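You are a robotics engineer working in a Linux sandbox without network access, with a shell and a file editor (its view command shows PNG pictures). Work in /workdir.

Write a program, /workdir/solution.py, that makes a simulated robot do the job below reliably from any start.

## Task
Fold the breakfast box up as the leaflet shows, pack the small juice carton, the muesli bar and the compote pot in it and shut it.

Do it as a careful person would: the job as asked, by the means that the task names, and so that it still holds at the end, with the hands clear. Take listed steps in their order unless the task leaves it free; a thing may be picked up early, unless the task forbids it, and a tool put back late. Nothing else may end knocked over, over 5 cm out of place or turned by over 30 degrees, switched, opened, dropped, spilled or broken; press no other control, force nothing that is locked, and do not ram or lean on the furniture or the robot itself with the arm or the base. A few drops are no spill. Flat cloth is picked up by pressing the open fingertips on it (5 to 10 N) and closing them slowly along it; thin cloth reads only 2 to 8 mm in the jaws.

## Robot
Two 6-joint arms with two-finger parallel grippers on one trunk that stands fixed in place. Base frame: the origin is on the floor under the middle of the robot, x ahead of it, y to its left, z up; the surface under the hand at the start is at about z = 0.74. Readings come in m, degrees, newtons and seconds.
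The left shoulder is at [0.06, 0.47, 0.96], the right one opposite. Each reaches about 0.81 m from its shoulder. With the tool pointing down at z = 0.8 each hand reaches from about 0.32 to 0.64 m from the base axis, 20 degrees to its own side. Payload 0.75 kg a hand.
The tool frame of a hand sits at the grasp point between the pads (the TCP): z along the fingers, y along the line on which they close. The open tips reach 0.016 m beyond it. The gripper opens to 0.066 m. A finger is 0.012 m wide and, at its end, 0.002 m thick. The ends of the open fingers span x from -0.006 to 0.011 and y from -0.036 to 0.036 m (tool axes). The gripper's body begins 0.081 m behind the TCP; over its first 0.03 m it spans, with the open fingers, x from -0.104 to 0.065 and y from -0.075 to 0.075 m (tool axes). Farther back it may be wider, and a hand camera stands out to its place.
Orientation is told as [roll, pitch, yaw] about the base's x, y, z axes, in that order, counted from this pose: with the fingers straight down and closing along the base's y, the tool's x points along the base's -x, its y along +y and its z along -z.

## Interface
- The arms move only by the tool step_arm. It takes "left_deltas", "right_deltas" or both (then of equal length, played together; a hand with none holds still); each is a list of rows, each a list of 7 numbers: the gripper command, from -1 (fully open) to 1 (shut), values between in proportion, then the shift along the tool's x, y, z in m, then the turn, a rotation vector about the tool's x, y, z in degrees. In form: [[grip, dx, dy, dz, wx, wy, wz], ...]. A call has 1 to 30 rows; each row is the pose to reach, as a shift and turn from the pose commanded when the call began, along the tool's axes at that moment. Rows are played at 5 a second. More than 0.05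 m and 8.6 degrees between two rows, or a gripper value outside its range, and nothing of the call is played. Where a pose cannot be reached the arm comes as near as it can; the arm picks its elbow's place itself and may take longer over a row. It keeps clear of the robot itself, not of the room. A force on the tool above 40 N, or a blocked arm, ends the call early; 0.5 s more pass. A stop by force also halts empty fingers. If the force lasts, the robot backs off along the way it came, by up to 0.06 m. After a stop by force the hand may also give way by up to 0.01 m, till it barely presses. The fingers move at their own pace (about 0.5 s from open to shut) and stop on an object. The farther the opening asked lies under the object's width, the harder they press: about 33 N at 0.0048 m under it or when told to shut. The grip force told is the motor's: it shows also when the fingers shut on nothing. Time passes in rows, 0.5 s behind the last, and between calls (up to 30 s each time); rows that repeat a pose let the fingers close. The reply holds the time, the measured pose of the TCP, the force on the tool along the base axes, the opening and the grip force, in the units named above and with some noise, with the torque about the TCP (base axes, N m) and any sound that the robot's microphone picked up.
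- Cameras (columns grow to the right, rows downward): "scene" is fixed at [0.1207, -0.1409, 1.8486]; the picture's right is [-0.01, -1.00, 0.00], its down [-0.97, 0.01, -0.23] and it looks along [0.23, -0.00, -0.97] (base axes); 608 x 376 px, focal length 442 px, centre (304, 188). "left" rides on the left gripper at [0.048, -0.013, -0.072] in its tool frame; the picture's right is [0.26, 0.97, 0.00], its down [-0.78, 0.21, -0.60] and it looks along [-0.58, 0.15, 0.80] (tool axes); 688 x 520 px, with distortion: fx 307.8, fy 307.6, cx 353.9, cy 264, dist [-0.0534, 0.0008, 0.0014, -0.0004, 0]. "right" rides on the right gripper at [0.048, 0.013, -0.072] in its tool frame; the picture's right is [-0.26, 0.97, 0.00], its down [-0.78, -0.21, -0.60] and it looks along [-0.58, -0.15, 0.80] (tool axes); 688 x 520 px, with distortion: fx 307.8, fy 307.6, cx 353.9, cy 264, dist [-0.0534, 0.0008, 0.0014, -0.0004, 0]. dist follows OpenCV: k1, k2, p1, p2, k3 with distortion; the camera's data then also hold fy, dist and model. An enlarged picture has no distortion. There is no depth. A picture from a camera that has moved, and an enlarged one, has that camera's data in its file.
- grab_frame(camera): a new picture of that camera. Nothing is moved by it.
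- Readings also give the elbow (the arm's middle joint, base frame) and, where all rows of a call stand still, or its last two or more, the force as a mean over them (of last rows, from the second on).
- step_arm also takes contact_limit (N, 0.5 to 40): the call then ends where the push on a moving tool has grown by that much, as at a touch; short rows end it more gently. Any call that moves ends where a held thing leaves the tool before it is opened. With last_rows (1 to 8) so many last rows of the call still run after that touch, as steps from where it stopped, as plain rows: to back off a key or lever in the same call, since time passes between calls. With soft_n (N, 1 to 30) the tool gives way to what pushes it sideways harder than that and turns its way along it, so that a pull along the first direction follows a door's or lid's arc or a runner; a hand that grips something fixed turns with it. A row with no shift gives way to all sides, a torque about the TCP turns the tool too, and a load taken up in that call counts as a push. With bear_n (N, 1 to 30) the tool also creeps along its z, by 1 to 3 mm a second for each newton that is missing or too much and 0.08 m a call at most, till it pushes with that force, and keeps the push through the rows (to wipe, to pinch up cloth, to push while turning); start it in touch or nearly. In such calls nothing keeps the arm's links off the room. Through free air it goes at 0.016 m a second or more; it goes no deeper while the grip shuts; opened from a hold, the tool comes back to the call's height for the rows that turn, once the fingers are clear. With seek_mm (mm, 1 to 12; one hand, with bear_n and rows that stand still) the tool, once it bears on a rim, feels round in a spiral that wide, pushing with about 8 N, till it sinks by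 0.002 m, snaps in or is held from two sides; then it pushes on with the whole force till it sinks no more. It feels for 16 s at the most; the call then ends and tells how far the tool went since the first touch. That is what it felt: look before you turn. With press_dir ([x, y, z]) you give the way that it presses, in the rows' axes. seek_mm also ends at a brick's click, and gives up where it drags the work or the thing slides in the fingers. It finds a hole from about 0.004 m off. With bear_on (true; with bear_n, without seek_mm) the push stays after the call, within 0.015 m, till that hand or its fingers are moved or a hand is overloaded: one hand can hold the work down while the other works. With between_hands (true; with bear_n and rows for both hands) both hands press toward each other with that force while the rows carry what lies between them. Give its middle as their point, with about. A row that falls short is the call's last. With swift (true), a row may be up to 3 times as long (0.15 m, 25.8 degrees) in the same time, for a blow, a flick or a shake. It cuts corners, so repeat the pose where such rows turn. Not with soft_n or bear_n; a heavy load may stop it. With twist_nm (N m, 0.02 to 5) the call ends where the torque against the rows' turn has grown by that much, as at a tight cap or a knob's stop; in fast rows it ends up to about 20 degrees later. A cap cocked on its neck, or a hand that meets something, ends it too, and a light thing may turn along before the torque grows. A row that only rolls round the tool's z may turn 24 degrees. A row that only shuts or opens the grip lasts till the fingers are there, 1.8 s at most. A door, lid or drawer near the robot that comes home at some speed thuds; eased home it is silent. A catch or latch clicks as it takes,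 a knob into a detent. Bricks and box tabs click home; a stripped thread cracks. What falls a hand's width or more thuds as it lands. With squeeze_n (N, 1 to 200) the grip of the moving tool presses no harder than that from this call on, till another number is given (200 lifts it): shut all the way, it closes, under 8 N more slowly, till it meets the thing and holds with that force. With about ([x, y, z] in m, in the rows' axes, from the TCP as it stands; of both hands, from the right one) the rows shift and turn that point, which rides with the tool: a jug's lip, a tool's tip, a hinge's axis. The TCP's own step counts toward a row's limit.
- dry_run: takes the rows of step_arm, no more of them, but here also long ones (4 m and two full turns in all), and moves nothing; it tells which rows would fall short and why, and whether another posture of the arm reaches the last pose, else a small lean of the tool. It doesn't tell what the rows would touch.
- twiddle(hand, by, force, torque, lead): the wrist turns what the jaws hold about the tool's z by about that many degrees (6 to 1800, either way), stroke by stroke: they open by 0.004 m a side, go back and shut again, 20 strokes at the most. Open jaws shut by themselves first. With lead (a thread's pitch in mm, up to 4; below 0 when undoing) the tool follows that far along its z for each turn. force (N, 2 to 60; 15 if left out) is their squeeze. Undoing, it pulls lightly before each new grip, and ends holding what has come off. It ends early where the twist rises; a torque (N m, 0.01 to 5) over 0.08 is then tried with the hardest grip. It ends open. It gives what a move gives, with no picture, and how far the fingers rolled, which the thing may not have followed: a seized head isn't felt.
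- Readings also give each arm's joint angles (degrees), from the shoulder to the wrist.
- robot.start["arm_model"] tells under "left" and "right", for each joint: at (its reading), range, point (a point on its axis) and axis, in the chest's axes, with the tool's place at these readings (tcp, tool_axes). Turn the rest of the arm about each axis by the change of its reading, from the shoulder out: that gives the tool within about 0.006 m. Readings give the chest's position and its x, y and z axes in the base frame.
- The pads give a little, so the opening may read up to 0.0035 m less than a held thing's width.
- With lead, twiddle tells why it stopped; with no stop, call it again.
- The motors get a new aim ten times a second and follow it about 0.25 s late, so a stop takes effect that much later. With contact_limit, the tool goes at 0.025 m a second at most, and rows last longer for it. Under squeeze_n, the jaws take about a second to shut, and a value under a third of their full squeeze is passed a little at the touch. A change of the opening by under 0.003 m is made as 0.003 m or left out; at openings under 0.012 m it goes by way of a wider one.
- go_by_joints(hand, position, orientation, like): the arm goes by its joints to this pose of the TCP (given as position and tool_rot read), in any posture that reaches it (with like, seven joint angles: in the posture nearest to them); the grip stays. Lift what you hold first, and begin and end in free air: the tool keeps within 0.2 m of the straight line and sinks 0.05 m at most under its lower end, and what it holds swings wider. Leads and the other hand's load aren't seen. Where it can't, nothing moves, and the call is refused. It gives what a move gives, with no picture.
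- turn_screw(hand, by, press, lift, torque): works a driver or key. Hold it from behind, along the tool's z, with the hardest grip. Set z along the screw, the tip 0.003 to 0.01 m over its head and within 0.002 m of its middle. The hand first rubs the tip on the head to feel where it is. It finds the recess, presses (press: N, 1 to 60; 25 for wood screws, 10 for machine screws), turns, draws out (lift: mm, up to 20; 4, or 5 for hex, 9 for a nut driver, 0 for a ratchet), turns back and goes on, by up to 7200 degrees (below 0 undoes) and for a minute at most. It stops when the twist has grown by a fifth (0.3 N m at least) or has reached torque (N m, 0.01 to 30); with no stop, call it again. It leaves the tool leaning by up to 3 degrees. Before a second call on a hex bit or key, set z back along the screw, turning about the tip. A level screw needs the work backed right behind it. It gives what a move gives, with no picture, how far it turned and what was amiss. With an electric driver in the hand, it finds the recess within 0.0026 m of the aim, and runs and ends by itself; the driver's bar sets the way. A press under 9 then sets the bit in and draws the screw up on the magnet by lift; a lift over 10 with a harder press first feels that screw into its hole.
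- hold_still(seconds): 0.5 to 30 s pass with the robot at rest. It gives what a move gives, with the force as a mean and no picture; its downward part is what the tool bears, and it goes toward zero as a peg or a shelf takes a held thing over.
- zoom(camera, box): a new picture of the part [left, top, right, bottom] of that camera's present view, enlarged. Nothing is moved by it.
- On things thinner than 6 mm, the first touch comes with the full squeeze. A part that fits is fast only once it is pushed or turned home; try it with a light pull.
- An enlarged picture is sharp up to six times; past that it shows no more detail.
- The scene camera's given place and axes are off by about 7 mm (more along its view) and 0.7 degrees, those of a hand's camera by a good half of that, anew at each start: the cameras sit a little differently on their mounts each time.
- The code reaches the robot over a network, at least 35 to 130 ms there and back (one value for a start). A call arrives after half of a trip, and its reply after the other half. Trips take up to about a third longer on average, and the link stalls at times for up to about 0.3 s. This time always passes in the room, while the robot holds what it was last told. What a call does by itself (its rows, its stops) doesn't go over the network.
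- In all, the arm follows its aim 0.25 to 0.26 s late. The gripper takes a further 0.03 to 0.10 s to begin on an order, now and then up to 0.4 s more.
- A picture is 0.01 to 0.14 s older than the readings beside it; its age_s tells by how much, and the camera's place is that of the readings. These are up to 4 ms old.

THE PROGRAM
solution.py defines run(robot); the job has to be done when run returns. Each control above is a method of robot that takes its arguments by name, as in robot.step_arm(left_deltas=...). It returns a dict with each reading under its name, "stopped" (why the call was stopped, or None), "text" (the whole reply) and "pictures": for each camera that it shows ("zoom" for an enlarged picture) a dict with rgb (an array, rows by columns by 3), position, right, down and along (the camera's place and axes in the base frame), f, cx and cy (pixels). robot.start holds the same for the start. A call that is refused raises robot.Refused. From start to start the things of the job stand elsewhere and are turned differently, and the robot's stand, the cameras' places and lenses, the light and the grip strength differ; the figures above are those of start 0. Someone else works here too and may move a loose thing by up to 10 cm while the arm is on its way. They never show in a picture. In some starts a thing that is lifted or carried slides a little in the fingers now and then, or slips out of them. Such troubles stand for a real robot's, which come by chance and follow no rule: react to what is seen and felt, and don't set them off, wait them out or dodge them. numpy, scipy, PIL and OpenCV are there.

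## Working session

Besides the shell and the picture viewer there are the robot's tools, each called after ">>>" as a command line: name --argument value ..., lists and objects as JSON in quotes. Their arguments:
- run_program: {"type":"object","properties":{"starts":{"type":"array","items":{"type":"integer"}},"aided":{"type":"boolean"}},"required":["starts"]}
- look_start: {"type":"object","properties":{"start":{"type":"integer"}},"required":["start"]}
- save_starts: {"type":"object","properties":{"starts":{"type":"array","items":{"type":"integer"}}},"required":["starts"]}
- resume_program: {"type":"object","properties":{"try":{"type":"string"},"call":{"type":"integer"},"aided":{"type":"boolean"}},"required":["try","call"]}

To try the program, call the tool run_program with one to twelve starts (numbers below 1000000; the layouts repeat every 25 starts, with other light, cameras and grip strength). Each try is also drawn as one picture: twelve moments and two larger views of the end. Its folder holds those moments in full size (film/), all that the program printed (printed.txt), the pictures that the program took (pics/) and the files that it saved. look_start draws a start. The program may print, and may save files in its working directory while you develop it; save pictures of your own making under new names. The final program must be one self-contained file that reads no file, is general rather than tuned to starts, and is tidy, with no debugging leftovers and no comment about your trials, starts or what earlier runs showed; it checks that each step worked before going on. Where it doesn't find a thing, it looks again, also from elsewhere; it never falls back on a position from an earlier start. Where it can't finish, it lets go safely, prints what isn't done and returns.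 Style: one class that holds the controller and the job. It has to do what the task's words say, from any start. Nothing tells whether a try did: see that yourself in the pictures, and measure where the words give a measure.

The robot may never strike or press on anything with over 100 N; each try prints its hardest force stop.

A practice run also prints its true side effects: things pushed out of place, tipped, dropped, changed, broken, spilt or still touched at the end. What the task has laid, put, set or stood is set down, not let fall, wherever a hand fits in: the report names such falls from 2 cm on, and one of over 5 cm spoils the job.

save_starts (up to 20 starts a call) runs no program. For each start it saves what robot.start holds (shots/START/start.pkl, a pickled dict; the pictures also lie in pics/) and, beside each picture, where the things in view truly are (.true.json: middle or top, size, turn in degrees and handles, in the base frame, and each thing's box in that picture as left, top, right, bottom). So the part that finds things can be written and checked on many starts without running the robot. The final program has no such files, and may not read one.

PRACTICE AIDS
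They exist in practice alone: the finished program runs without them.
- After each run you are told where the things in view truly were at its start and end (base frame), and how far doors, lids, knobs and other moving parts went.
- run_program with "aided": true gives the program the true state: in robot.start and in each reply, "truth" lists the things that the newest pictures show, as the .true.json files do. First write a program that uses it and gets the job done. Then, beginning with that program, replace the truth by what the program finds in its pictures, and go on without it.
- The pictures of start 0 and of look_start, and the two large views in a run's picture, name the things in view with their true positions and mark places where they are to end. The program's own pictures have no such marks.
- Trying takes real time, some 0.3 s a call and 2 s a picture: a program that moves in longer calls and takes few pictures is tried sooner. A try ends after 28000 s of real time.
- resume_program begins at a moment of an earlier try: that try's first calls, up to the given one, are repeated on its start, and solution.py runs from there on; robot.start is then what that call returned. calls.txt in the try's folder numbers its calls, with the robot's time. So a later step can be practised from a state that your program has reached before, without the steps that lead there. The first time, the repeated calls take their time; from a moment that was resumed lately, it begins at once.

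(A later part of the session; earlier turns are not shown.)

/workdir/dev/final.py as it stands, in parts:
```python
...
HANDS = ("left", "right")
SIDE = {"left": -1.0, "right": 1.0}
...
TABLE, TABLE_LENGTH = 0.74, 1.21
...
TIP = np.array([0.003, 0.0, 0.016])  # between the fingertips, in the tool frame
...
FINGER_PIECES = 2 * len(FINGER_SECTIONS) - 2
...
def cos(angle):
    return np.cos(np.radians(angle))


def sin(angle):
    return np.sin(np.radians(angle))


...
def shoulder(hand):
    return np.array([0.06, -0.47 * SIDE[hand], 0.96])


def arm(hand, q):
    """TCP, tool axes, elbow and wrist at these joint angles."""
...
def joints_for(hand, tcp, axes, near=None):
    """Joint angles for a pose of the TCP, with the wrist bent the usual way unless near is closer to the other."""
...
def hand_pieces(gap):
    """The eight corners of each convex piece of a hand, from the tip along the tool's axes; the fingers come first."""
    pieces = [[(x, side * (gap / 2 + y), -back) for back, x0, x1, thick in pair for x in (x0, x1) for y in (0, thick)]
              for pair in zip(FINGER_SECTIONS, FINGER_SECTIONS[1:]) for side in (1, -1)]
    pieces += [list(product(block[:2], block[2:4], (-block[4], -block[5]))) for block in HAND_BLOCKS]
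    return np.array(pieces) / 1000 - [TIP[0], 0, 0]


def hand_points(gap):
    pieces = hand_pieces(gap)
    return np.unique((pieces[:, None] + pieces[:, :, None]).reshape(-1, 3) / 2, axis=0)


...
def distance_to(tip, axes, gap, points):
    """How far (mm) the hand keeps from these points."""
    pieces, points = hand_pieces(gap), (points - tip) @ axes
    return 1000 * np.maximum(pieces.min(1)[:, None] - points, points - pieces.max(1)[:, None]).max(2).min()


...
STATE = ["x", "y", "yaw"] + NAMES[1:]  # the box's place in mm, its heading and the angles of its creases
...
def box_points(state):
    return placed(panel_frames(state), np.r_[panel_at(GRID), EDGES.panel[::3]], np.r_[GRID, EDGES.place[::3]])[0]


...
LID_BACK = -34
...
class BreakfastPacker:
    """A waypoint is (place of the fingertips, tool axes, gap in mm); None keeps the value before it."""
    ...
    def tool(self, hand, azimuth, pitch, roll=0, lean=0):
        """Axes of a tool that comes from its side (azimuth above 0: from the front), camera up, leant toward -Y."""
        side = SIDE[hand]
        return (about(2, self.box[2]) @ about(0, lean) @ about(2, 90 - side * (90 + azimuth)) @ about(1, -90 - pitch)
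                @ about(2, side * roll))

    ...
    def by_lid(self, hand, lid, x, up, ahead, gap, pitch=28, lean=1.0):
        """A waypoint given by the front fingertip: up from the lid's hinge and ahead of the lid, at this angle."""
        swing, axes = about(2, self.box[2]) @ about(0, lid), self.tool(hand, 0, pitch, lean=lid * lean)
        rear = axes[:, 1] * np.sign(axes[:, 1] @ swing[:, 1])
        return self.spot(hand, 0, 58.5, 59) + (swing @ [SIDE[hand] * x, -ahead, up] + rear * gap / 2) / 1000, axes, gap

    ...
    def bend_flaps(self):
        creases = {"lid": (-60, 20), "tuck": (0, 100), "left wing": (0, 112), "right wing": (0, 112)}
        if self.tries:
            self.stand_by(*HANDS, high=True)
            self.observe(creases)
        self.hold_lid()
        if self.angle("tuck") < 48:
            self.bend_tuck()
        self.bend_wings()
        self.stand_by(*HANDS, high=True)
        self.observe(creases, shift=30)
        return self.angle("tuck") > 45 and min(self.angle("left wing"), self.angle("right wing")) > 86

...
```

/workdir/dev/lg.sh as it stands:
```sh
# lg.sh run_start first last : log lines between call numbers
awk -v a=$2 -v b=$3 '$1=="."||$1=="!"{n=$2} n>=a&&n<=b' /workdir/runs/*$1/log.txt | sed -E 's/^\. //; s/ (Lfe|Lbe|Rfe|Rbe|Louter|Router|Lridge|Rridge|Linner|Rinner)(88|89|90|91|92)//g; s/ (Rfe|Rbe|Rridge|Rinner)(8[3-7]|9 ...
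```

```bash
cd /workdir; grep -v '^\.' runs/079_start105/log.txt | cut -c1-150 | grep -v '^A' | head -100
```

```text
#0 calibrate  try 0 call 0 t 0
c 2 ('left', 160, 0.95) [290.   35.6 -89.9]
c 3 ('left', 155, 0.93) [288.2  31.  -89.8]
c 4 ('left', 169, 0.95) [294.9  28.4 -89.7]
c 5 ('left', 220, 0.95) [293.4  27.6 -89.6]
c 6 ('left', 160, 0.97) [293.6  28.4 -89.7]
c 7 ('left', 129, 0.98) [294.3  28.2 -89.7]
c 8 ('left', 258, 0.99) [294.5  28.6 -89.7]
c 9 ('right', 162, 0.95) [293.9  28.3 -89.8]
c 10 ('right', 162, 0.95) [293.9  28.4 -89.8]
c 11 ('right', 165, 0.96) [295.2  29.6 -89.6]
c 12 ('right', 200, 0.94) [295.2  30.  -89.7]
c 13 ('right', 164, 0.97) [294.9  30.  -89.7]
c 14 ('right', 134, 0.97) [295.4  30.6 -89.6]
c 15 ('right', 247, 0.99) [295.7  31.  -89.6]
#1 find_table  try 0 call 61 t 92
T 5 [-0.555 -0.555]
#2 look_around  try 0 call 68 t 96
#3 clear_goods  try 0 call 76 t 105
offset [-4.4  0.3  0.2]
O 7 (296,32,-90)  share 0.46 u0.5 err (0,0,0)
#4 align_blank  try 0 call 148 t 189
O 16 (296,32,-90)  share 0.42 u0.6 err (13,1,1) BAD x+13
O 17 (271,-12,-92)  share 0.48 u0.3 err (1,-2,0)
#5 fold_wall back try 0 call 164 t 209
O 18 (273,-11,-92) tuck3 Rbe14 share 0.46 u1.5 err (0,-1,0)
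#5 fold_wall back try 1 call 176 t 236
O 19 (273,-11,-92) tuck4 Rbe14 share 0.47 u1.2 err (0,-1,0) ?back
O 20 (389,7,-91) back145 tuck4 Lbe-6 Rbe-22 share 0.30 u0.3 err (1,1,1)
O 21 (389,7,-91) back145 tuck4 Lbe-6 Rbe-22 share 0.32 u0.4 err (1,-1,1)
O 22 (398,6,-89) back86 tuck4 Lbe-5 Rbe4 share 0.47 u0.8 err (0,0,0) ?back
#6 fold_wall front try 0 call 213 t 293
O 23 (397,10,-88) back85 tuck4 Lbe-5 Rfe16 Rbe4 share 0.47 u1.0 err (0,0,1)
O 24 (393,4,-90) front145 back84 tuck4 Lfe-9 Lbe-6 Rfe-23 Rbe4 share 0.41 u0.4 err (-1,0,1)
O 25 (380,7,-90) front87 back82 tuck3 Lfe-4 Lbe-5 Rfe3 Rbe4 share 0.46 u1.3 err (0,0,0) ?front
#7 fold_ear left back try 0 call 260 t 393
O 26 (390,-1,-91) front90 back82 tuck4 Lfe-6 Lbe-6 Rfe3 Rbe4 share 0.46 u0.4 err (1,-1,1)
O 27 (390,-1,-91) front90 back63 tuck5 Lfe-4 Lbe89 Rfe3 Rbe4 share 0.44 u1.3 err (2,0,1) ?Lbe
#8 fold_ear left front try 0 call 277 t 420
O 28 (390,-1,-91) front90 back63 tuck5 Lfe88 Lbe89 Rfe3 Rbe4 share 0.45 u1.5 err (2,1,1)
#9 erect_back left try 0 call 285 t 433
O 29 (390,-1,-91) front90 back86 tuck5 Lfe88 Lbe89 Rfe3 Rbe3 share 0.49 u1.3 err (1,0,1)
#10 fold_side left try 0 call 295 t 448
! 311 heard: click, click
O 30 (391,-2,-91) front90 back87 tuck5 Lfe90 Lbe89 Louter90 Lridge89 Linner91 Rfe3 Rbe3 share 0.48 u0.5 err (1,0,0)
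#11 fold_ear right back try 0 call 318 t 489
O 31 (390,-2,-91) front91 back87 tuck5 Lfe90 Lbe90 Louter90 Lridge89 Linner91 Rfe3 Rbe3 share 0.40 u0.4 err (0,-1,0) ?front
O 32 (390,-1,-91) front90 back87 tuck4 Lfe90 Lbe90 Louter90 Lridge89 Linner91 Rbe5 share 0.37 u0.4 err (0,3,1)
O 33 (390,-1,-91) front90 back88 Lfe90 Lbe90 Louter90 Lridge89 Linner91 Rbe84 share 0.40 u1.6 err (2,3,1) ?Rbe
#12 fold_ear right front try 0 call 344 t 522
O 34 (390,-1,-91) front90 back88 Lfe90 Lbe90 Louter90 Lridge89 Linner91 Rfe95 Rbe84 share 0.42 u1.7 err (1,3,1)
#13 erect_back right try 0 call 353 t 536
#14 fold_side right try 0 call 353 t 536
! 371 heard: click, click
O 35 (391,2,-90) front90 back89 Lfe90 Lbe90 Louter90 Lridge89 Linner91 Rfe90 Rbe84 Router90 Rridge90 Rinner90 share 0.34 u0.5 err (2,1,0)
#15 bend_flaps  try 0 call 379 t 580
O 36 (391,1,-90) front91 back89 Lfe90 Lbe90 Louter90 Lridge89 Linner91 Rfe90 Rbe90 Router90 Rridge90 Rinner90 share 0.41 u0.4 err (0,-1,0) ?front
O 37 (357,-20,-91) front90 back89 Lfe90 Lbe89 Louter90 Lridge89 Linner91 Rfe90 Rbe90 Router90 Rridge90 Rinner90 share 0.36 u0.4 err (0,-2,0)
O 38 (357,-20,-90) front90 back89 lid-33 Lfe90 Lbe90 Louter90 Lridge89 Linner91 Rfe90 Rbe84 Router90 Rridge90 Rinner90 share 0.37 u0.9 err (1,2,0) BAD
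O 39 (305,-54,-91) front91 back91 lid-31 tuck35 Lfe88 Lbe90 Louter90 Lridge89 Linner90 Rfe90 Rbe90 Rwing14 Router90 Rridge90 Rinner90 share 0.45 u3.4 
#15 bend_flaps  try 1 call 433 t 668
O 40 (305,-54,-91) front91 back90 lid-31 tuck37 Lfe90 Lbe90 Louter90 Lridge89 Linner91 Rfe90 Rbe90 Rwing14 Router90 Rridge90 Rinner90 share 0.50 u0.9 
O 41 (356,-19,-90) front90 back90 lid-31 tuck38 Lfe90 Lbe89 Louter90 Lridge89 Linner91 Rfe90 Rbe90 Rwing15 Router90 Rridge90 Rinner90 share 0.43 u0.4 
O 42 (356,-18,-90) front90 back89 lid-33 tuck34 Lfe90 Lbe90 Louter90 Lridge89 Linner91 Rfe90 Rbe84 Rwing14 Router90 Rridge90 Rinner90 share 0.32 u0.6 
O 43 (356,-18,-90) front90 back89 lid-33 tuck34 Lfe90 Lbe90 Louter90 Lridge89 Linner91 Rfe90 Rbe84 Rwing14 Router90 Rridge90 Rinner90 share 0.33 u0.5 
O 44 (354,-21,-90) front100 back91 lid-36 tuck81 Lfe90 Lbe90 Lwing103 Louter90 Lridge89 Linner91 Rfe90 Rbe90 Rwing102 Router90 Rridge93 Rinner87 share
#16 place_box  try 0 call 487 t 758
#17 pack bar try 0 call 487 t 758
O 47 (354,-21,-90) front90 back90 lid-34 tuck69 Lfe88 Lbe89 Lwing103 Louter90 Lridge90 Linner90 Rfe90 Rbe90 Rwing102 Router90 Rridge93 Rinner87 share 
#18 pack juice try 0 call 515 t 803
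O 52 (355,-21,-91) front90 back90 lid-34 tuck69 Lfe90 Lbe89 Lwing103 Louter90 Lridge89 Linner91 Rfe90 Rbe84 Rwing101 Router90 Rridge93 Rinner90 share 
#19 pack pot try 0 call 546 t 844
O 57 (355,-21,-91) front90 back90 lid-34 tuck69 Lfe90 Lbe89 Lwing103 Louter90 Lridge89 Linner91 Rfe90 Rbe90 Rwing102 Router90 Rridge93 Rinner90 share 
#20 square_wings  try 0 call 578 t 885
O 60 (355,-21,-91) front100 back92 lid-38 tuck79 Lfe90 Lbe90 Lwing93 Louter90 Lridge89 Linner91 Rfe90 Rbe90 Rwing94 Router90 Rridge93 Rinner87 share 0
#21 shut  try 0 call 596 t 921
O 61 (355,-21,-91) front100 back92 lid-38 tuck79 Lfe88 Lbe90 Lwing93 Louter90 Lridge89 Linner91 Rfe90 Rbe90 Rwing94 Router90 Rridge93 Rinner87 share 0
O 62 (355,-21,-91) front90 back91 lid38 tuck69 Lfe90 Lbe90 Lwing93 Louter90 Lridge89 Linner91 Rfe90 Rbe84 Rwing94 Router90 Rridge93 Rinner87 share 0.3
O 63 (355,-21,-91) front90 back91 lid38 tuck69 Lfe90 Lbe90 Lwing93 Louter90 Lridge89 Linner91 Rfe90 Rbe84 Rwing94 Router90 Rridge93 Rinner87 share 0.3
O 64 (355,-21,-91) front90 back91 lid38 tuck69 Lfe90 Lbe89 Lwing93 Louter90 Lridge89 Linner91 Rfe90 Rbe84 Rwing94 Router90 Rridge93 Rinner87 share 0.4
O 65 (349,-27,-91) front101 back91 lid91 tuck89 Lfe90 Lbe89 Lwing93 Louter90 Lridge89 Linner91 Rfe90 Rbe84 Rwing94 Router90 Rridge93 Rinner87 share 0.
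END 22 shut  (353,-27,-91) front101 back91 lid91 tuck89 Lfe90 Lbe89 Lwing93 Louter90 Lridge89 Linner91 Rfe90 Rbe84 Rwing94 Router90 Rridge93 Rinner87 
```

```bash
cd /workdir; sh dev/lg.sh 079_start105 400 432 | cut -c1-200; grep '^O 38' runs/079_start105/log.txt; cat dev/ov.py | head -50; cat dev/ev.py
```

```text
401 hold_lid:11 L(-72,85,96)e(0,1,0)F(5,12,0)w0.9/22 lid-34
403 let_go:1 R(40,-57,32)e(0,0,0)F(6,-4,5)w0.9/22
404 let_go:2grip R(41,-58,30)e(0,-1,-1)F(4,-4,4)w40/0
405 let_go:4 R(67,-58,78)e(1,0,0)F(-9,6,-6)w40/0
O 38 (357,-20,-90) front90 back89 lid-33 share 0.37 u0.9 err (1,2,0) BAD lid+38
411 bend_tuck:9 R(143,160,192)e(3,-2,2)F(4,-18,-1)
412 bend_tuck:10 R(45,95,166)e(5,14,14)F(-1,7,11) x347 y-12 yaw-98 back91 tuck72
413 bend_tuck:11 R(41,133,195)e(1,0,1)F(7,-16,0) x344 yaw-96 lid-29 tuck35
414 bend_tuck:12 R(193,134,195)e(2,1,0)F(-4,15,-2)
415 bend_wings:10 R(166,134,81)e(1,0,1)F(0,1,3)w66/0
416 bend_wings:12 R(72,95,108)e(8,6,-1)F(8,-10,3) x358 y-10 lid-33 Rwing26
417 bend_wings:7grip L(-68,83,97)e(-1,0,1)F(0,1,-2)w31/0 x351 y-6 yaw-98 Rwing19
418 bend_wings:8 L(-169,131,78)e(-3,-3,-1)F(-2,-12,5)w66/0
419 bend_wings:12 L(-65,89,108)e(-1,-1,-1)F(-6,-11,3) x314 y-48 yaw-91 lid-32
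420 bend_wings:16 R(113,82,112)e(1,-1,-2)F(-5,12,-8)w27/0 x312
421 bend_wings:18 R(186,83,111)e(1,0,-2)F(-3,10,-8)w27/0
422 pin:2 R(89,-33,100)e(1,-1,0)F(4,-3,4) x310 yaw-93
423 pin:3 R(89,-32,67)e(1,0,1)F(1,-1,5) y-46 Rwing15
424 pin:5 R(94,-35,50)e(6,-3,-10)F(-3,2,5) yaw-91
425 bend_wings:16 L(-113,82,113)e(-1,-1,-1)F(6,11,-7)w27/0
426 bend_wings:18 L(-187,83,111)e(-2,0,-2)F(3,11,-7)w27/0
427 let_go:1 R(94,-35,51)e(0,0,1)F(-3,3,6)
428 let_go:2grip R(94,-35,51)e(0,0,1)F(-4,3,5)
429 let_go:4 R(136,-43,87)e(1,0,0)F(-6,7,-6) y-54
O 39 (305,-54,-91) front91 back91 lid-31 tuck35 Rwing14 share 0.45 u3.4 err (1,-2,1) BAD tuck+10 Rwing+18
#15 bend_flaps  try 1 call 433 t 668
O 38 (357,-20,-90) front90 back89 lid-33 Lfe90 Lbe90 Louter90 Lridge89 Linner91 Rfe90 Rbe84 Router90 Rridge90 Rinner90 share 0.37 u0.9 err (1,2,0) BAD lid+38
"""ov.py run_start/obsNNN [truth|result|redo] -> dev/a.png overlay"""
import sys,pickle,glob; sys.path.insert(0,'/workdir/dev')
from wrap import *
def overlay(views,state,scale=0.8,name='/workdir/dev/a.png'):
    ims=[]; fr=panel_frames(state); every=np.arange(len(EDGES.panel))
    for v in views:
        im=(255*(v.rgb/255)**0.7).astype(np.uint8); im[v.free==0]=im[v.free==0]*0.6
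        pts,at,al=edge_pixels(v,fr,every); w=edge_weights(v,state[None],fr,every,pts,al)[0]
        for p in at[0][w>0.35]:
            if np.abs(p).max()<3000: cv2.circle(im,tuple(int(round(x)) for x in p),1,(0,255,255),-1)
        ims.append(cv2.resize(im,None,fx=scale*520/im.shape[0],fy=scale*520/im.shape[0],interpolation=cv2.INTER_AREA))
    cv2.imwrite(name,np.hstack(ims)[...,::-1])
def load(n):
    d=pickle.load(open(glob.glob(f'/workdir/runs/*{n}.pk')[0],'rb')); d['views']=[unpacked(v) for v in d['views']]; return d
if __name__=='__main__':
    d=load(sys.argv[1]); m=sys.argv[2]
    r=track_box(d['views'],d['state'],*d['args'],**d['kw']) if m=='redo' else d['result']
    st=d['truth'] if m=='truth' else r.state
    print(d['args'],text(st),r.share); overlay(d['views'],st,*map(float,sys.argv[3:]))
"""ev.py glob : re-run tracking on saved observations"""
from ov import *
import time
OFF={'065_start14':(1.3,1,0),'065_start17':(3.5,-3.8,-0.5)}
FIX={'065_start14/obs022':{'front':87},'065_start17/obs025':{'back':86},'065_start17/obs028':{'front':88},'068_start14/obs032':{'right outer':90}}
SKIP=[]
n=0;tt=0;sh=[]
for f in sorted(sum((glob.glob(f'/workdir/runs/{g}.pk') for g in sys.argv[1:]),[])):
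    d=load(f[14:-3]); t=time.time(); r=track_box(d['views'],d['state'],*d['args'],**d['kw']); tt+=time.time()-t; n+=1
    if d['truth'] is None: print(f[14:-3],d['step'],f'{r.share:.2f}',text(r.state)); continue
    for k,v in FIX.get(f[14:-3],{}).items(): d['truth'][STATE.index(k)]=v
    if f[14:-3] in SKIP: continue
    off=d.get('offset'); off=np.r_[OFF.get(f.split('/')[3],(0,0,0)),np.zeros(len(STATE)-3)] if off is None else off
    e=r.state-d['truth']-off; bad=[f'{short(n)}{v:+.0f}' for n,v,l in zip(STATE,e,[3.5,3.5,2.5]+[25 if 'ridge' in n or 'inner' in n else 6 for n in STATE[3:]]) if abs(v)>l]
    u=max(r.unsure[[0,1,2,*map(STATE.index,d['args'][0])]])
    if bad or r.share<0.4 or u>2.5: print(f[14:-3],d['step'],f'{r.share:.2f} u{u:.1f}',*bad)
    else: sh.append(r.share)
print(n,'obs',f'{tt/n:.1f}s each; good shares',np.percentile(sh,[0,10,50]).round(2) if sh else '')
```

```bash
cd /workdir; for d in runs/079* runs/078*; do echo -n "$(basename $d) "; grep -E 'hold_lid:11|bend_tuck:1[01]' $d/log.txt | tail -n +2 | cut -d' ' -f3- | sed 's/bend_tuck://; s/hold_lid:11 L([^)]*)e([^)]*)//' | tr '\n' '|' | cut -c1-420; echo; done
```

```text
079_start100 F(6,12,-8)w1.0/23 back90 lid-33|10 R(45,95,165)e(5,15,13)F(0,5,11)w0.0/18 x343 y-16 yaw-98 back91 lid-36 tuck75|11 R(42,132,194)e(2,0,-1)F(8,-15,-1)w0.0/18 yaw-96 lid-29 tuck36|F(-6,-11,7)w5/23 lid-66|F(6,12,-1)w4/23 lid-34|10 R(39,90,163)e(-1,8,16)F(-3,6,13)w0.0/18 tuck114 Rbe90|11 R(42,134,196)e(2,1,1)F(7,-16,0)w0.0/18 lid-36 tuck59|

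079_start101 F(6,13,-1)w0.7/34 lid-34|10 R(42,87,158)e(2,6,6)F(-1,3,7)w0.0/26 x347 yaw-94 tuck126|11 R(41,133,195)e(1,0,0)F(7,-14,0)w0.0/25 lid-32 tuck64|

079_start102 F(5,9,0)w0.9/27 y-20 lid-34|10 R(44,90,163)e(4,9,11)F(0,4,10)w0.0/21 x348 y-17 yaw-93 lid-37 tuck113|11 R(40,132,196)e(0,0,2)F(8,-15,-2)w0.0/21 lid-31 tuck64|

079_start103 F(6,12,1)w0.8/29 lid-33|10 R(42,88,157)e(2,7,5)F(-1,4,7)w0.0/24 x350 y-22 yaw-95 tuck125|11 R(42,133,196)e(2,1,1)F(8,-16,-1)w0.0/23 lid-31 tuck63|

079_start105 F(5,12,0)w0.9/22 lid-34|10 R(45,95,166)e(5,14,14)F(-1,7,11)w0.0/18 x347 y-12 yaw-98 back91 tuck72|11 R(41,133,195)e(1,0,1)F(7,-16,0)w0.0/18 x344 yaw-96 lid-29 tuck35|F(-5,-13,6)w1.2/22 back90 lid-65|F(5,14,-1)w0.9/22 lid-33|10 R(41,83,149)e(1,1,3)F(-1,1,6)w0.0/17 x358 tuck137|11 R(42,132,196)e(2,-1,1)F(7,-16,-1)w0.0/18 tuck70|

079_start106 
079_start107 F(4,11,0)w0.8/33 lid-34|10 R(41,86,159)e(1,6,7)F(0,3,7)w0.0/26 x347 yaw-93 back90 tuck126|11 R(41,132,195)e(1,0,0)F(7,-14,0)w0.0/26 x349 lid-32 tuck64|

079_start108 F(6,13,0)w0.7/33 lid-33|10 R(42,86,158)e(2,5,6)F(-1,4,7)w0.0/26 x351 y-17 yaw-94 back90 tuck123|11 R(40,133,195)e(0,0,0)F(7,-13,-1)w0.0/26 lid-30 tuck62|

079_start109 F(6,12,0)w1.0/27 lid-33|10 R(41,87,159)e(1,6,7)F(-1,3,7)w0.0/21 x353 yaw-93 back90 tuck132|11 R(39,133,196)e(-1,0,1)F(8,-16,-1)w0.0/21 y-19 lid-32 tuck67|

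079_start111 F(5,14,0)w0.9/29 lid-33|10 R(44,89,160)e(4,8,8)F(-1,5,8)w0.0/23 x351 y-16 yaw-94 tuck123|11 R(41,133,195)e(1,0,1)F(7,-15,-1)w0.0/23 lid-30 tuck62|

079_start112 F(5,11,-1)w0.9/33 lid-34|10 R(40,86,158)e(0,5,6)F(-2,3,7)w0.0/26 x342 yaw-92 tuck120|11 R(41,132,193)e(1,0,-1)F(8,-15,0)w0.0/26 lid-31 tuck61|

079_start120 F(7,13,-1)w1.1/22 lid-33|10 R(43,90,159)e(3,9,8)F(-1,5,8)w0.0/17 x348 y-16 yaw-96 lid-35 tuck120|11 R(41,133,195)e(1,0,0)F(7,-15,-2)w0.0/17 lid-30 tuck60|

078_start28 
078_start39 F(7,12,-1)w0.8/26 lid-34|10 R(43,88,160)e(3,7,8)F(-2,5,8)w0.0/25 x345 y-20 yaw-94 back90 lid-36 tuck120|11 R(41,134,196)e(1,1,1)F(8,-15,-1)w0.0/25 lid-31 tuck61|

078_start42 F(5,12,0)w1.0/23 lid-34|10 R(42,90,160)e(2,9,8)F(-1,3,8)w0.0/18 x342 y-13 yaw-95 back91 lid-36 tuck115|11 R(42,134,194)e(2,1,-1)F(8,-15,-1)w0.0/18 lid-30 tuck60|

078_start44 F(5,12,0)w0.9/34 lid-33|10 R(43,87,159)e(3,7,7)F(-1,2,7)w0.0/26 x351 yaw-94 back90 tuck126|11 R(41,133,196)e(1,1,1)F(7,-14,-1)w0.0/26 lid-30 tuck63|

078_start45 
078_start46 F(6,14,1)w0.8/33 lid-34|10 R(43,89,158)e(3,9,6)F(0,3,8)w0.0/26 x348 y-17 yaw-93 tuck129|11 R(41,133,194)e(1,1,-1)F(7,-14,1)w0.0/25 x350 lid-31 tuck65|

078_start47 F(5,12,0)w0.8/32 lid-33|10 R(42,86,158)e(2,6,6)F(-1,4,7)w0.0/24 x353 yaw-93 back90 tuck124|11 R(41,133,195)e(1,0,0)F(7,-15,0)w0.0/25 x356 y-15 tuck63|

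078_start49 F(6,13,0)w0.9/28 lid-34|10 R(41,89,161)e(1,8,9)F(-1,3,7)w0.0/26 x348 y-20 yaw-93 lid-36 tuck118|11 R(41,133,194)e(1,0,-1)F(8,-15,1)w0.0/26 lid-31 tuck62|

078_start54 F(6,11,-1)w0.9/27 lid-34|10 R(42,88,158)e(2,7,6)F(1,3,8)w0.0/26 x346 y-18 yaw-93 tuck126|11 R(40,133,196)e(0,1,1)F(7,-14,0)w0.0/26 lid-30 tuck63|

078_start56 F(5,14,-1)w0.8/30 lid-33|10 R(43,88,158)e(3,7,7)F(-1,4,7)w0.0/24 x345 yaw-94 back90 tuck124|11 R(41,132,195)e(1,-1,0)F(8,-15,-1)w0.0/23 x347 y-16 yaw-92 lid-32 tuck63|

078_start59 
078_start60 F(6,14,0)w0.8/32 lid-33|10 R(42,88,159)e(2,7,7)F(0,4,9)w0.0/26 x346 y-20 yaw-94 back90 tuck123|11 R(42,135,196)e(2,2,1)F(7,-16,-1)w0.0/26 x349 tuck62|
```

```bash
cd /workdir; sed -n 1,288p src/p1_geometry.py
```

```text
"""Folds the breakfast box, packs the juice, the bar and the pot in it, and shuts it.

The base frame is in metres. The box frame is in millimetres: its origin is the middle of the box's floor, X points
to the right, Y toward the lid. Where a hand is named, X points to that hand's side. Angles are in degrees.
"""
from contextlib import suppress
from itertools import product
from types import SimpleNamespace

import cv2
import numpy as np
from scipy.optimize import least_squares
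from scipy.spatial.transform import Rotation

# ---------------------------------------------------------------------------------------------------- the robot

HANDS = ("left", "right")
SIDE = {"left": -1.0, "right": 1.0}
OTHER = {"left": "right", "right": "left"}
TABLE, TABLE_LENGTH = 0.74, 1.21
PLATE = np.array(list(product((-0.2, 0.174), (-0.6, 0.6), (0.79, 0.84))))  # the plate that carries the arms
UP = np.array([0.0, 0.0, 1.0])
DOWNWARD = np.diag([-1.0, 1.0, -1.0])
FLANGE = np.array([[0.0, 0.0, 1.0], [0.0, 1.0, 0.0], [-1.0, 0.0, 0.0]])
UPPER_ARM, FOREARM, WRIST, ELBOW_BEND = 0.3059, 0.300, 0.1998, 11.31
JOINT_RANGE = np.array([[-175, 175], [-104, 70], [14, 176], [-175, 175], [-105, 126], [-175, 175]])
LEAST_BEND = 14  # a straighter wrist has to spin to follow a path
LEAST_REACH = 0.17  # with the wrist nearer to the shoulder, forces are read far too high
JOINT_LAG = np.array([0.12, 0.73, 0.42, 0.19, 0.24, 0.16])  # how far friction keeps a joint behind its command
JOINT_STIFFNESS = np.array([86.0, 190.0, 190.0, 30.0, 80.0, 8.0])  # N m per radian
TIP = np.array([0.003, 0.0, 0.016])  # between the fingertips, in the tool frame
OPEN = 66.0
# Parts of a hand in mm: x from, x to, y from, y to, behind the tips from, to. A finger's y counts from its pad.
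HAND_BLOCKS = [(-20, 20, -75, 75, 92, 120), (25, 65, -26, 26, 88, 115), (-104, -55, -22, 22, 100, 145),
               (-60, -20, -15, 15, 115, 150), (-30, 30, -35, 35, 120, 240)]
# Sections through a finger in mm: behind the tip, x from, x to, thickness.
FINGER_SECTIONS = [(0, -3, 8.5, 1), (18, -12, 11.5, 9), (36, -20, 14.5, 17), (54, -29, 17.5, 24), (66, -36, 29, 25),
                   (92, -28, 24, 25)]
FINGER_PIECES = 2 * len(FINGER_SECTIONS) - 2


def turn(vector):
    return Rotation.from_rotvec(vector, degrees=True).as_matrix()


def turn_of(matrix):
    return Rotation.from_matrix(matrix).as_rotvec(degrees=True)


def about(axis, angle):
    """Rotation about x, y or z (0, 1, 2); an array of angles gives an array of matrices."""
    angle = np.radians(angle)
    i, j = (axis + 1) % 3, (axis + 2) % 3
    matrix = np.zeros(np.shape(angle) + (3, 3))
    matrix[..., axis, axis] = 1
    matrix[..., i, i] = matrix[..., j, j] = np.cos(angle)
    matrix[..., j, i] = np.sin(angle)
    matrix[..., i, j] = -np.sin(angle)
    return matrix


def cos(angle):
    return np.cos(np.radians(angle))


def sin(angle):
    return np.sin(np.radians(angle))


def angle_of(x, y):
    return np.degrees(np.arctan2(y, x))


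def wrap(angle):
    return (angle + 180) % 360 - 180


def unit(vector):
    return vector / (np.linalg.norm(vector, axis=-1, keepdims=True) + 1e-12)


def shoulder(hand):
    return np.array([0.06, -0.47 * SIDE[hand], 0.96])


def arm(hand, q):
    """TCP, tool axes, elbow and wrist at these joint angles."""
    waist = about(2, SIDE[hand] * q[0])
    elbow = shoulder(hand) + waist @ about(1, q[1] + ELBOW_BEND)[:, 2] * UPPER_ARM
    forearm = waist @ about(1, q[1] + q[2] - 90)
    wrist = elbow + forearm[:, 0] * FOREARM
    axes = forearm @ about(0, SIDE[hand] * q[3]) @ about(1, q[4]) @ about(0, SIDE[hand] * q[5]) @ FLANGE
    return wrist + axes[:, 2] * WRIST, axes, elbow, wrist


def tip_pose(hand, q):
    tcp, axes = arm(hand, q)[:2]
    return tcp + axes @ TIP, axes


def joints_for(hand, tcp, axes, near=None):
    """Joint angles for a pose of the TCP, with the wrist bent the usual way unless near is closer to the other."""
    reach = tcp - axes[:, 2] * WRIST - shoulder(hand)
    span = np.linalg.norm(reach)
    if not 0.05 < span < UPPER_ARM + FOREARM - 1e-4:
        raise RuntimeError(f"a place is out of the {hand} hand's reach")
    heading, rise = angle_of(*reach[:2]), angle_of(np.hypot(*reach[:2]), reach[2])
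    upper = 90 - rise - np.degrees(np.arccos((UPPER_ARM ** 2 + span ** 2 - FOREARM ** 2) / (2 * UPPER_ARM * span)))
    fore = np.degrees(np.arccos((FOREARM ** 2 + span ** 2 - UPPER_ARM ** 2) / (2 * FOREARM * span))) - rise
    rest = (about(2, heading) @ about(1, fore)).T @ axes @ FLANGE.T
    roll, spin = angle_of(-rest[2, 0], rest[1, 0]), angle_of(rest[0, 2], rest[0, 1])
    bend, side = np.degrees(np.arccos(np.clip(rest[0, 0], -1, 1))), SIDE[hand]
    both = [np.array([side * heading, upper - ELBOW_BEND, fore - upper + ELBOW_BEND + 90, side * wrap(roll + flip),
                      cos(flip) * bend, side * wrap(spin + flip)]) for flip in (0, 180)]
    return both[0] if near is None else min(both, key=lambda q: np.abs(q - near).sum())


def jacobian(hand, q):
    tcp, axes, elbow, wrist = arm(hand, q)
    waist = about(2, SIDE[hand] * q[0])
    forearm = waist @ about(1, q[1] + q[2] - 90) @ about(0, SIDE[hand] * q[3])
    spins = np.array([SIDE[hand] * UP, waist[:, 1], waist[:, 1], SIDE[hand] * forearm[:, 0], forearm[:, 1],
                      SIDE[hand] * axes[:, 2]])
    levers = tcp + axes @ TIP - np.array([shoulder(hand), shoulder(hand), elbow, wrist, wrist, wrist])
    return np.c_[np.cross(spins, levers), spins].T


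def sag(hand, q):
    """How far the arm's weight draws the joints from their commands."""
    _, axes, elbow, wrist = arm(hand, q)
    ahead = about(2, SIDE[hand] * q[0])[:, 0]
    masses = np.array([0.8, 0.35, 0.4, 0.8])
    places = np.array([(shoulder(hand) + 2 * elbow) / 3, (elbow + wrist) / 2, 0.2 * elbow + 0.8 * wrist,
                       wrist + axes @ [-0.017, 0, 0.088]])
    return np.array([0, 1.42 * masses @ (places - shoulder(hand)) @ ahead,
                     1.2 * masses[1:] @ (places[1:] - elbow) @ ahead, 0, 0, 0])


def hand_pieces(gap):
    """The eight corners of each convex piece of a hand, from the tip along the tool's axes; the fingers come first."""
    pieces = [[(x, side * (gap / 2 + y), -back) for back, x0, x1, thick in pair for x in (x0, x1) for y in (0, thick)]
              for pair in zip(FINGER_SECTIONS, FINGER_SECTIONS[1:]) for side in (1, -1)]
    pieces += [list(product(block[:2], block[2:4], (-block[4], -block[5]))) for block in HAND_BLOCKS]
    return np.array(pieces) / 1000 - [TIP[0], 0, 0]


def hand_points(gap):
    pieces = hand_pieces(gap)
    return np.unique((pieces[:, None] + pieces[:, :, None]).reshape(-1, 3) / 2, axis=0)


def arm_pieces(hand, q):
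    cube = np.array(list(product((-0.032, 0.032), repeat=3)))
    ends = (shoulder(hand) - 0.1 * UP, shoulder(hand), *arm(hand, q)[2:])
    return [np.r_[a + cube, b + cube] for a, b in zip(ends, ends[1:])]


def headroom(tip, axes, gap):
    """How far (mm) the hand keeps from the robot's plate and, its fingertips aside, from the table."""
    pieces = hand_pieces(gap) @ axes.T + tip
    return 1000 * min(pieces[4:, :, 2].min() - TABLE - 0.003, (pieces - PLATE[-1])[..., ::2].max(2).min() - 0.003)


def distance_to(tip, axes, gap, points):
    """How far (mm) the hand keeps from these points."""
    pieces, points = hand_pieces(gap), (points - tip) @ axes
    return 1000 * np.maximum(pieces.min(1)[:, None] - points, points - pieces.max(1)[:, None]).max(2).min()


def clearance(tip, axes, gap, obstacles):
    """How far (mm) the hand keeps from these points, the plate and the table."""
    room = min(headroom(tip, axes, gap), 1000 * (tip[2] - TABLE))
    return min(distance_to(tip, axes, gap, obstacles), room) if room > 0 else room - 100


# ---------------------------------------------------------------------------------------------------- the things

CARD = 1.6
GOODS = {"bar": (100, 40, 18), "juice": (105, 47, 33), "pot": (58, 58, 35)}


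def blank_panels():
    """Each panel of the blank: its parent, the axis and sense of its fold, where its crease lies, and its outline."""
    def rectangle(x0, x1, y0, y1):
        return [(x0, y0), (x1, y0), (x1, y1), (x0, y1)]

    ear = [(103.5, 61), (154.5, 61.3), (158.3, 65), (158.3, 99.5), (133, 113.5), (103.5, 115.5)]
    wing = [(98, 119.3), (106, 120.5), (114, 124.5), (122.5, 131), (131, 140.5), (139, 152.5), (147.5, 167.5),
            (147.5, 209.3), (98, 227)]
    tuck = [(93.6, 231.1), (93.6, 262), (91.9, 270.6), (87.2, 277.8), (80, 282.5), (71.6, 284.2)]
    panels = {"floor": (None, 0, 0, 0, rectangle(-105.7, 105.7, -58.5, 58.5)),
              "front": ("floor", 0, -1, -58.5, rectangle(-103.5, 103.5, -117.3, -58.5)),
              "back": ("floor", 0, 1, 58.5, rectangle(-103.5, 103.5, 58.5, 116.5)),
              "lid": ("back", 0, 1, 116.5, rectangle(-98, 98, 116.5, 231.1)),
              "tuck": ("lid", 0, 1, 231.1, tuck + [(-x, y) for x, y in tuck[::-1]])}
    for hand, side in SIDE.items():
        for name, parent, outline in (("front ear", "front", [(x, -y) for x, y in ear]), ("back ear", "back", ear),
                                      ("wing", "lid", wing), ("outer", "floor", rectangle(105.7, 163.7, -59.7, 59.7)),
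                                      ("ridge", f"{hand} outer", rectangle(163.7, 168.6, -56.8, 56.8)),
                                      ("inner", f"{hand} ridge",
                                       [(168.6, -56.6), (226, -54.2), (226, 54.2), (168.6, 56.6)])):
            panels[f"{hand} {name}"] = (parent, 1, -side, side * outline[0][0], [(side * x, y) for x, y in outline])
    return panels


PANELS = blank_panels()
NAMES = list(PANELS)
STATE = ["x", "y", "yaw"] + NAMES[1:]  # the box's place in mm, its heading and the angles of its creases
SLOTS = [[(side * x, end * y) for x, y in ((100, 18.8), (100, 43.3), (103.7, 43.3), (103.7, 18.8))]
         for side in (1, -1) for end in (1, -1)]


def panel_map():
    """The number of the panel at each half millimetre of the flat blank, or -1."""
    image = np.full((1200, 1200), -1, np.int16)
    for outline, number in [(panel[4], k) for k, panel in enumerate(PANELS.values())] + [(slot, -1) for slot in SLOTS]:
        cv2.fillPoly(image, [np.round((np.array(outline) + 300) * 2).astype(np.int32)], number)
    return image


PANEL_MAP = panel_map()


def panel_at(points):
    index = np.clip(points[..., :2] * 2 + 600.5, 0, 1199).astype(np.int32)
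    return PANEL_MAP[index[..., 1], index[..., 0]]


def blank_edges(step=5.0):
    """Points along the cut edges and creases: panel, place, direction (card to the left) and whether on a crease."""
    rows = []
    for outline, number in [(panel[4], k) for k, panel in enumerate(PANELS.values())] + [(slot, 0) for slot in SLOTS]:
        parent, axis, _, crease, _ = PANELS[NAMES[number]]
        corners = np.c_[outline, np.zeros(len(outline))]
        for a, b in zip(corners, np.roll(corners, -1, 0)):
            count = round(np.linalg.norm(b - a) / step)
            along = unit(b - a)
            if panel_at((a + b) / 2 + np.cross(UP, along)) != number:
                along = -along
            if parent or outline in SLOTS:
                folds = a[1 - axis] == b[1 - axis] == crease
                rows += [(number, a + (b - a) * (k + 0.5) / count, along, folds) for k in range(count)]
    panel, place, along, folds = map(np.array, zip(*rows))
    outward = np.cross(along, UP)
    bare = (panel_at(place + outward) < 0) & (panel_at(place + 2.8 * outward) < 0)
    return SimpleNamespace(panel=panel, place=place, along=along, folds=folds, bare=bare)


EDGES = blank_edges()
GRID = np.array(list(product(range(-222, 223, 12), range(-114, 283, 12), [0.0])))
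GRID = GRID[panel_at(GRID) >= 0]


def carried_by(*creases):
    """Which panels move with these creases."""
    moving = set(creases)
    for name, panel in PANELS.items():
        if panel[0] in moving:
            moving.add(name)
    return np.array([name in moving for name in NAMES])


def panel_frames(states):
    """Axes and origins (mm, base frame) that take points of the flat blank to their places: states by panels."""
    states = np.atleast_2d(states)
    axes, origins = [about(2, states[:, 2])], [np.c_[states[:, :2], np.full(len(states), TABLE * 1000 + CARD / 2)]]
    for k, (parent, axis, sense, crease, _) in enumerate(list(PANELS.values())[1:]):
        above = NAMES.index(parent)
        axes.append(axes[above] @ about(axis, sense * states[:, 3 + k]))
        origins.append(origins[above] + (axes[above] - axes[-1])[..., 1 - axis] * crease)
    return np.stack(axes, 1), np.stack(origins, 1)


def placed(frames, panel, points):
    """Points of the flat blank in the base frame (m): states by points."""
    return (np.einsum("spij,pj->spi", frames[0][:, panel], points) + frames[1][:, panel]) / 1000


def box_points(state):
    return placed(panel_frames(state), np.r_[panel_at(GRID), EDGES.panel[::3]], np.r_[GRID, EDGES.place[::3]])[0]


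def article_points(name, article):
    shares = np.array(list(product(np.linspace(-0.5, 0.5, 9), np.linspace(-0.5, 0.5, 5), (0.5, 1))))
    if name == "pot":
        shares[:, :2] = unit(shares[:, :2]) * np.abs(shares[:, :2]).max(1, keepdims=True)
    return shares * GOODS[name] @ about(2, article.yaw).T / 1000 + np.r_[article.place, TABLE]
```

```bash
cd /workdir/dev; cat > tk.py <<'EOF'
from final import *
p=BreakfastPacker.__new__(BreakfastPacker)
p.box=np.r_[357.,-20,-90,np.zeros(len(STATE)-3)]
for n in STATE[3:]:
    p.box[STATE.index(n)]=90
for n,v in (('lid',-34),('tuck',0),('left wing',0),('right wing',0)): p.box[STATE.index(n)]=v
lt,la,_=p.by_lid('left',-34,72,45,0,0); lp=hand_points(0)@la.T+lt
for x,r in ((40,42),(20,42),(0,42),(-15,42)):
    out=[]
    for a in (0,20,40,60,80,100,127,140):
        p.box[STATE.index('tuck')]=a+3
        tip,axes,gap=p.by_lid('right',LID_BACK,x,114.6+r*cos(a),r*sin(a),0,45,np.interp(a,[0,50],[0.8,0]))
        pieces=hand_pieces(0); pts=(box_points(p.box)-tip)@axes
        d=1000*np.maximum(pieces.min(1)[:,None]-pts,pts-pieces.max(1)[:,None]).max(2).min(1)
        q=joints_for('right',tip-axes@TIP,axes)
        out.append(f'{a}: f{d[2:FINGER_PIECES].min():.0f} b{d[FINGER_PIECES:].min():.0f} L{distance_to(tip,axes,0,lp):.0f} q5 {q[4]:.0f}')
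    print(x,r,' | '.join(out))
EOF
python tk.py; grep -n '^#15' ../runs/079_start10[05]/log.txt; sed -n 1,200p wrap.py | grep -n "def runner" -A45
```

```text
40 42 0: f-2 b54 L122 q5 84 | 20: f-3 b54 L120 q5 72 | 40: f-5 b55 L117 q5 60 | 60: f-5 b55 L114 q5 52 | 80: f-3 b56 L110 q5 50 | 100: f-1 b52 L110 q5 48 | 127: f0 b39 L110 q5 46 | 140: f-2 b32 L106 q5 45
20 42 0: f-2 b42 L108 q5 85 | 20: f-3 b42 L106 q5 72 | 40: f-5 b42 L103 q5 59 | 60: f-7 b43 L100 q5 52 | 80: f-6 b44 L96 q5 49 | 100: f-3 b38 L96 q5 47 | 127: f0 b25 L95 q5 45 | 140: f-1 b18 L92 q5 44
0 42 0: f-2 b30 L94 q5 87 | 20: f-3 b30 L92 q5 73 | 40: f-4 b31 L89 q5 59 | 60: f-6 b32 L86 q5 51 | 80: f-5 b33 L82 q5 49 | 100: f-2 b24 L82 q5 47 | 127: f-1 b10 L81 q5 45 | 140: f-2 b7 L78 q5 44
../runs/079_start100/log.txt:280:#15 bend_flaps  try 0 call 340 t 546
../runs/079_start100/log.txt:324:#15 bend_flaps  try 1 call 393 t 637
../runs/079_start105/log.txt:307:#15 bend_flaps  try 0 call 379 t 580
../runs/079_start105/log.txt:351:#15 bend_flaps  try 1 call 433 t 668
101:def runner(until=99,resume=None,cls=Dev,**options):
102-    def run(robot):
103-        start=os.path.basename(os.getcwd()).split('start')[-1]; ck=resume.get(int(start.split('_')[0])) if isinstance(resume,dict) else resume
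104-        t=time.time(); s=cls(robot,ck); s.until=until; patch=options.get('patch'); s.__dict__.update({k:v for k,v in options.items() if k!='patch'}); patch and patch(s)
105-        try:
106-            if until<99:
107-                if all(s.attempt(*st[1:]) for st in s.steps()): s.attempt(lambda:True)
108-            else: s.work()
109-        except Halt: pass
110-        s.log('END',s.first,s.step,text(s.truth()),f"t {s.reply['time']:.0f} real {time.time()-t:.0f}")
111-    return runTraceback (most recent call last):
  File "/workdir/dev/tk.py", line 15, in <module>
    q=joints_for('right',tip-axes@TIP,axes)
  File "/workdir/dev/final.py", line 106, in joints_for
    raise RuntimeError(f"a place is out of the {hand} hand's reach")
RuntimeError: a place is out of the right hand's reach
```

```bash
cd /workdir; grep -h -A1 'hold_front:1[0-9]' runs/07[689]*/log.txt | grep '^O' | grep -o 'front[0-9]*' | sort | uniq -c; grep -h -B0 -A8 'hold_front:1[5-9]' runs/07[689]*/log.txt | grep '^O' | grep -o ' front[0-9]\+' | sort | uniq -c; cd dev; python ov.py 078_start44/obs036 result
```

```text
      2 front
      2 front89
     80 front90
      2 front91
      2  front89
    142  front90
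      5  front91
({'lid': (-60, 20), 'tuck': (0, 100), 'left wing': (0, 112), 'right wing': (0, 112)}, 30) (360,-20,-90) front91 back91 lid-37 tuck84 Lfe91 Lbe88 Lwing100 Louter90 Lridge90 Linner90 Rfe90 Rbe87 Rwing102 Router90 Rridge90 Rinner90 0.46114617986036355
```

View /workdir/dev/a.png

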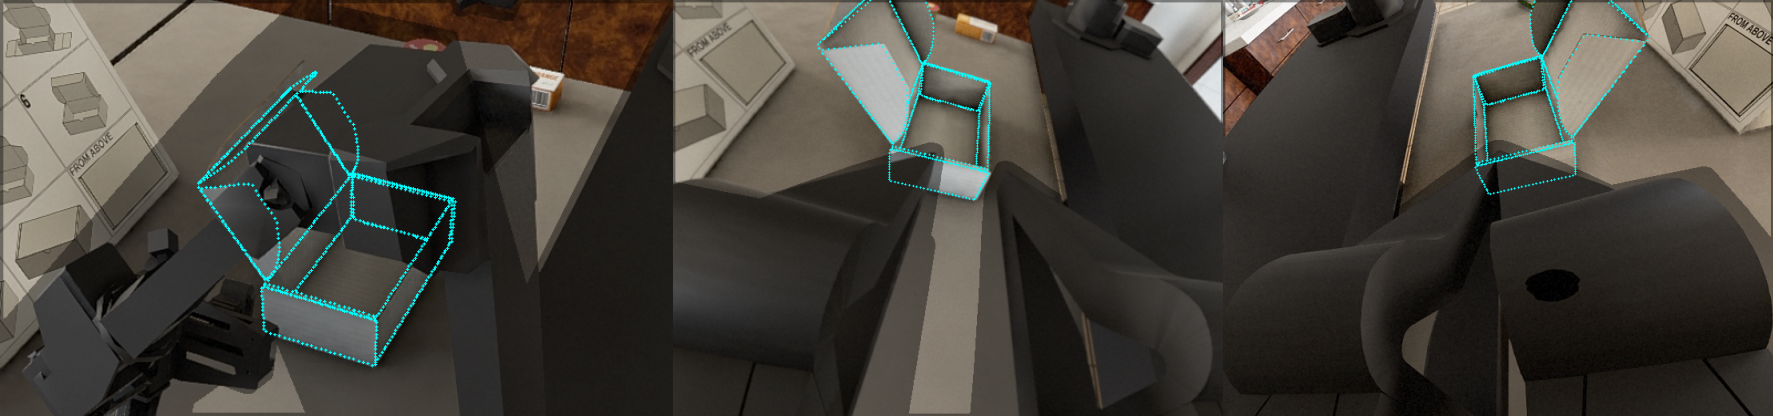

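```bash
cd /workdir/dev; cat > tk2.py <<'EOF'
from final import *
p=BreakfastPacker.__new__(BreakfastPacker)
p.box=np.r_[357.,-20,-90,np.zeros(len(STATE)-3)]
for hand in HANDS:
  for x,y in ((0.33,-0.02),(0.36,-0.02),(0.42,0.0),(0.33,0.1),(0.33,-0.1)):
    out=[]
    for pitch,h,d in ((20,0.2,0.25),(12,0.2,0.25),(12,0.18,0.25),(15,0.22,0.27),(20,0.25,0.25),(20,0.25,0.28),(25,0.27,0.25)):
        axes=p.tool(hand,0,pitch); tip=np.array([x,y-d*SIDE[hand],TABLE+h])
        q=joints_for(hand,tip-axes@TIP,axes); out.append(f'{q.round().astype(int)[[1,2,3,4]]} {np.linalg.norm((arm(hand,q)[3]-shoulder(hand))[:2]):.2f}')
    print(hand,x,y,*out)
EOF
python tk2.py
```

```text
left 0.33 -0.02 [  6 137  84  70] 0.27 [ 12 138  89  77] 0.27 [ 16 138  90  77] 0.27 [  6 137  83  77] 0.27 [ -2 134  80  71] 0.27 [ -2 134  76  76] 0.27 [ -7 131  73  69] 0.27
left 0.36 -0.02 [ 10 131  82  70] 0.30 [ 15 131  88  77] 0.30 [ 19 132  89  77] 0.30 [ 10 131  82  77] 0.30 [  3 128  79  72] 0.30 [  2 128  75  76] 0.30 [ -2 125  72  70] 0.30
left 0.42 0.0 [ 18 117  77  74] 0.36 [ 22 118  83  80] 0.36 [ 26 118  84  80] 0.36 [ 18 117  78  80] 0.36 [ 12 115  75  76] 0.36 [ 12 115  73  80] 0.36 [  8 112  70  75] 0.36
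left 0.33 0.1 [  8 135  64  84] 0.28 [ 13 135  68  89] 0.29 [ 17 135  68  88] 0.29 [  9 133  64  91] 0.29 [  0 132  64  89] 0.28 [  1 130  60  93] 0.29 [ -6 129  61  88] 0.28
left 0.33 -0.1 [  9 132  95  60] 0.29 [ 14 134 102  68] 0.29 [ 18 134 104  69] 0.29 [  8 134  95  67] 0.28 [  2 130  89  60] 0.29 [  0 132  86  64] 0.28 [ -3 126  80  57] 0.30
right 0.33 -0.02 [  6 137  77  75] 0.27 [ 12 138  82  81] 0.27 [ 16 138  83  80] 0.27 [  6 137  76  82] 0.27 [ -2 134  74  77] 0.27 [ -2 134  70  82] 0.27 [ -7 131  69  76] 0.27
right 0.36 -0.02 [ 10 131  77  75] 0.30 [ 15 132  82  81] 0.30 [ 19 132  82  81] 0.30 [ 10 131  76  82] 0.30 [  2 128  74  78] 0.30 [  3 128  71  82] 0.30 [ -2 125  69  76] 0.30
right 0.42 0.0 [ 18 117  77  74] 0.36 [ 22 118  83  80] 0.36 [ 26 118  84  80] 0.36 [ 18 117  78  80] 0.36 [ 12 115  75  76] 0.36 [ 12 115  73  80] 0.36 [  8 112  70  75] 0.36
right 0.33 0.1 [  9 132  95  60] 0.29 [ 14 134 102  68] 0.29 [ 18 134 104  69] 0.29 [  8 134  95  67] 0.28 [  2 130  89  60] 0.29 [  0 132  86  64] 0.28 [ -3 126  80  57] 0.30
right 0.33 -0.1 [  8 135  64  84] 0.28 [ 13 135  68  89] 0.29 [ 17 135  68  88] 0.29 [  9 133  64  91] 0.29 [  0 132  64  89] 0.28 [  1 130  60  93] 0.29 [ -6 129  61  88] 0.28
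```

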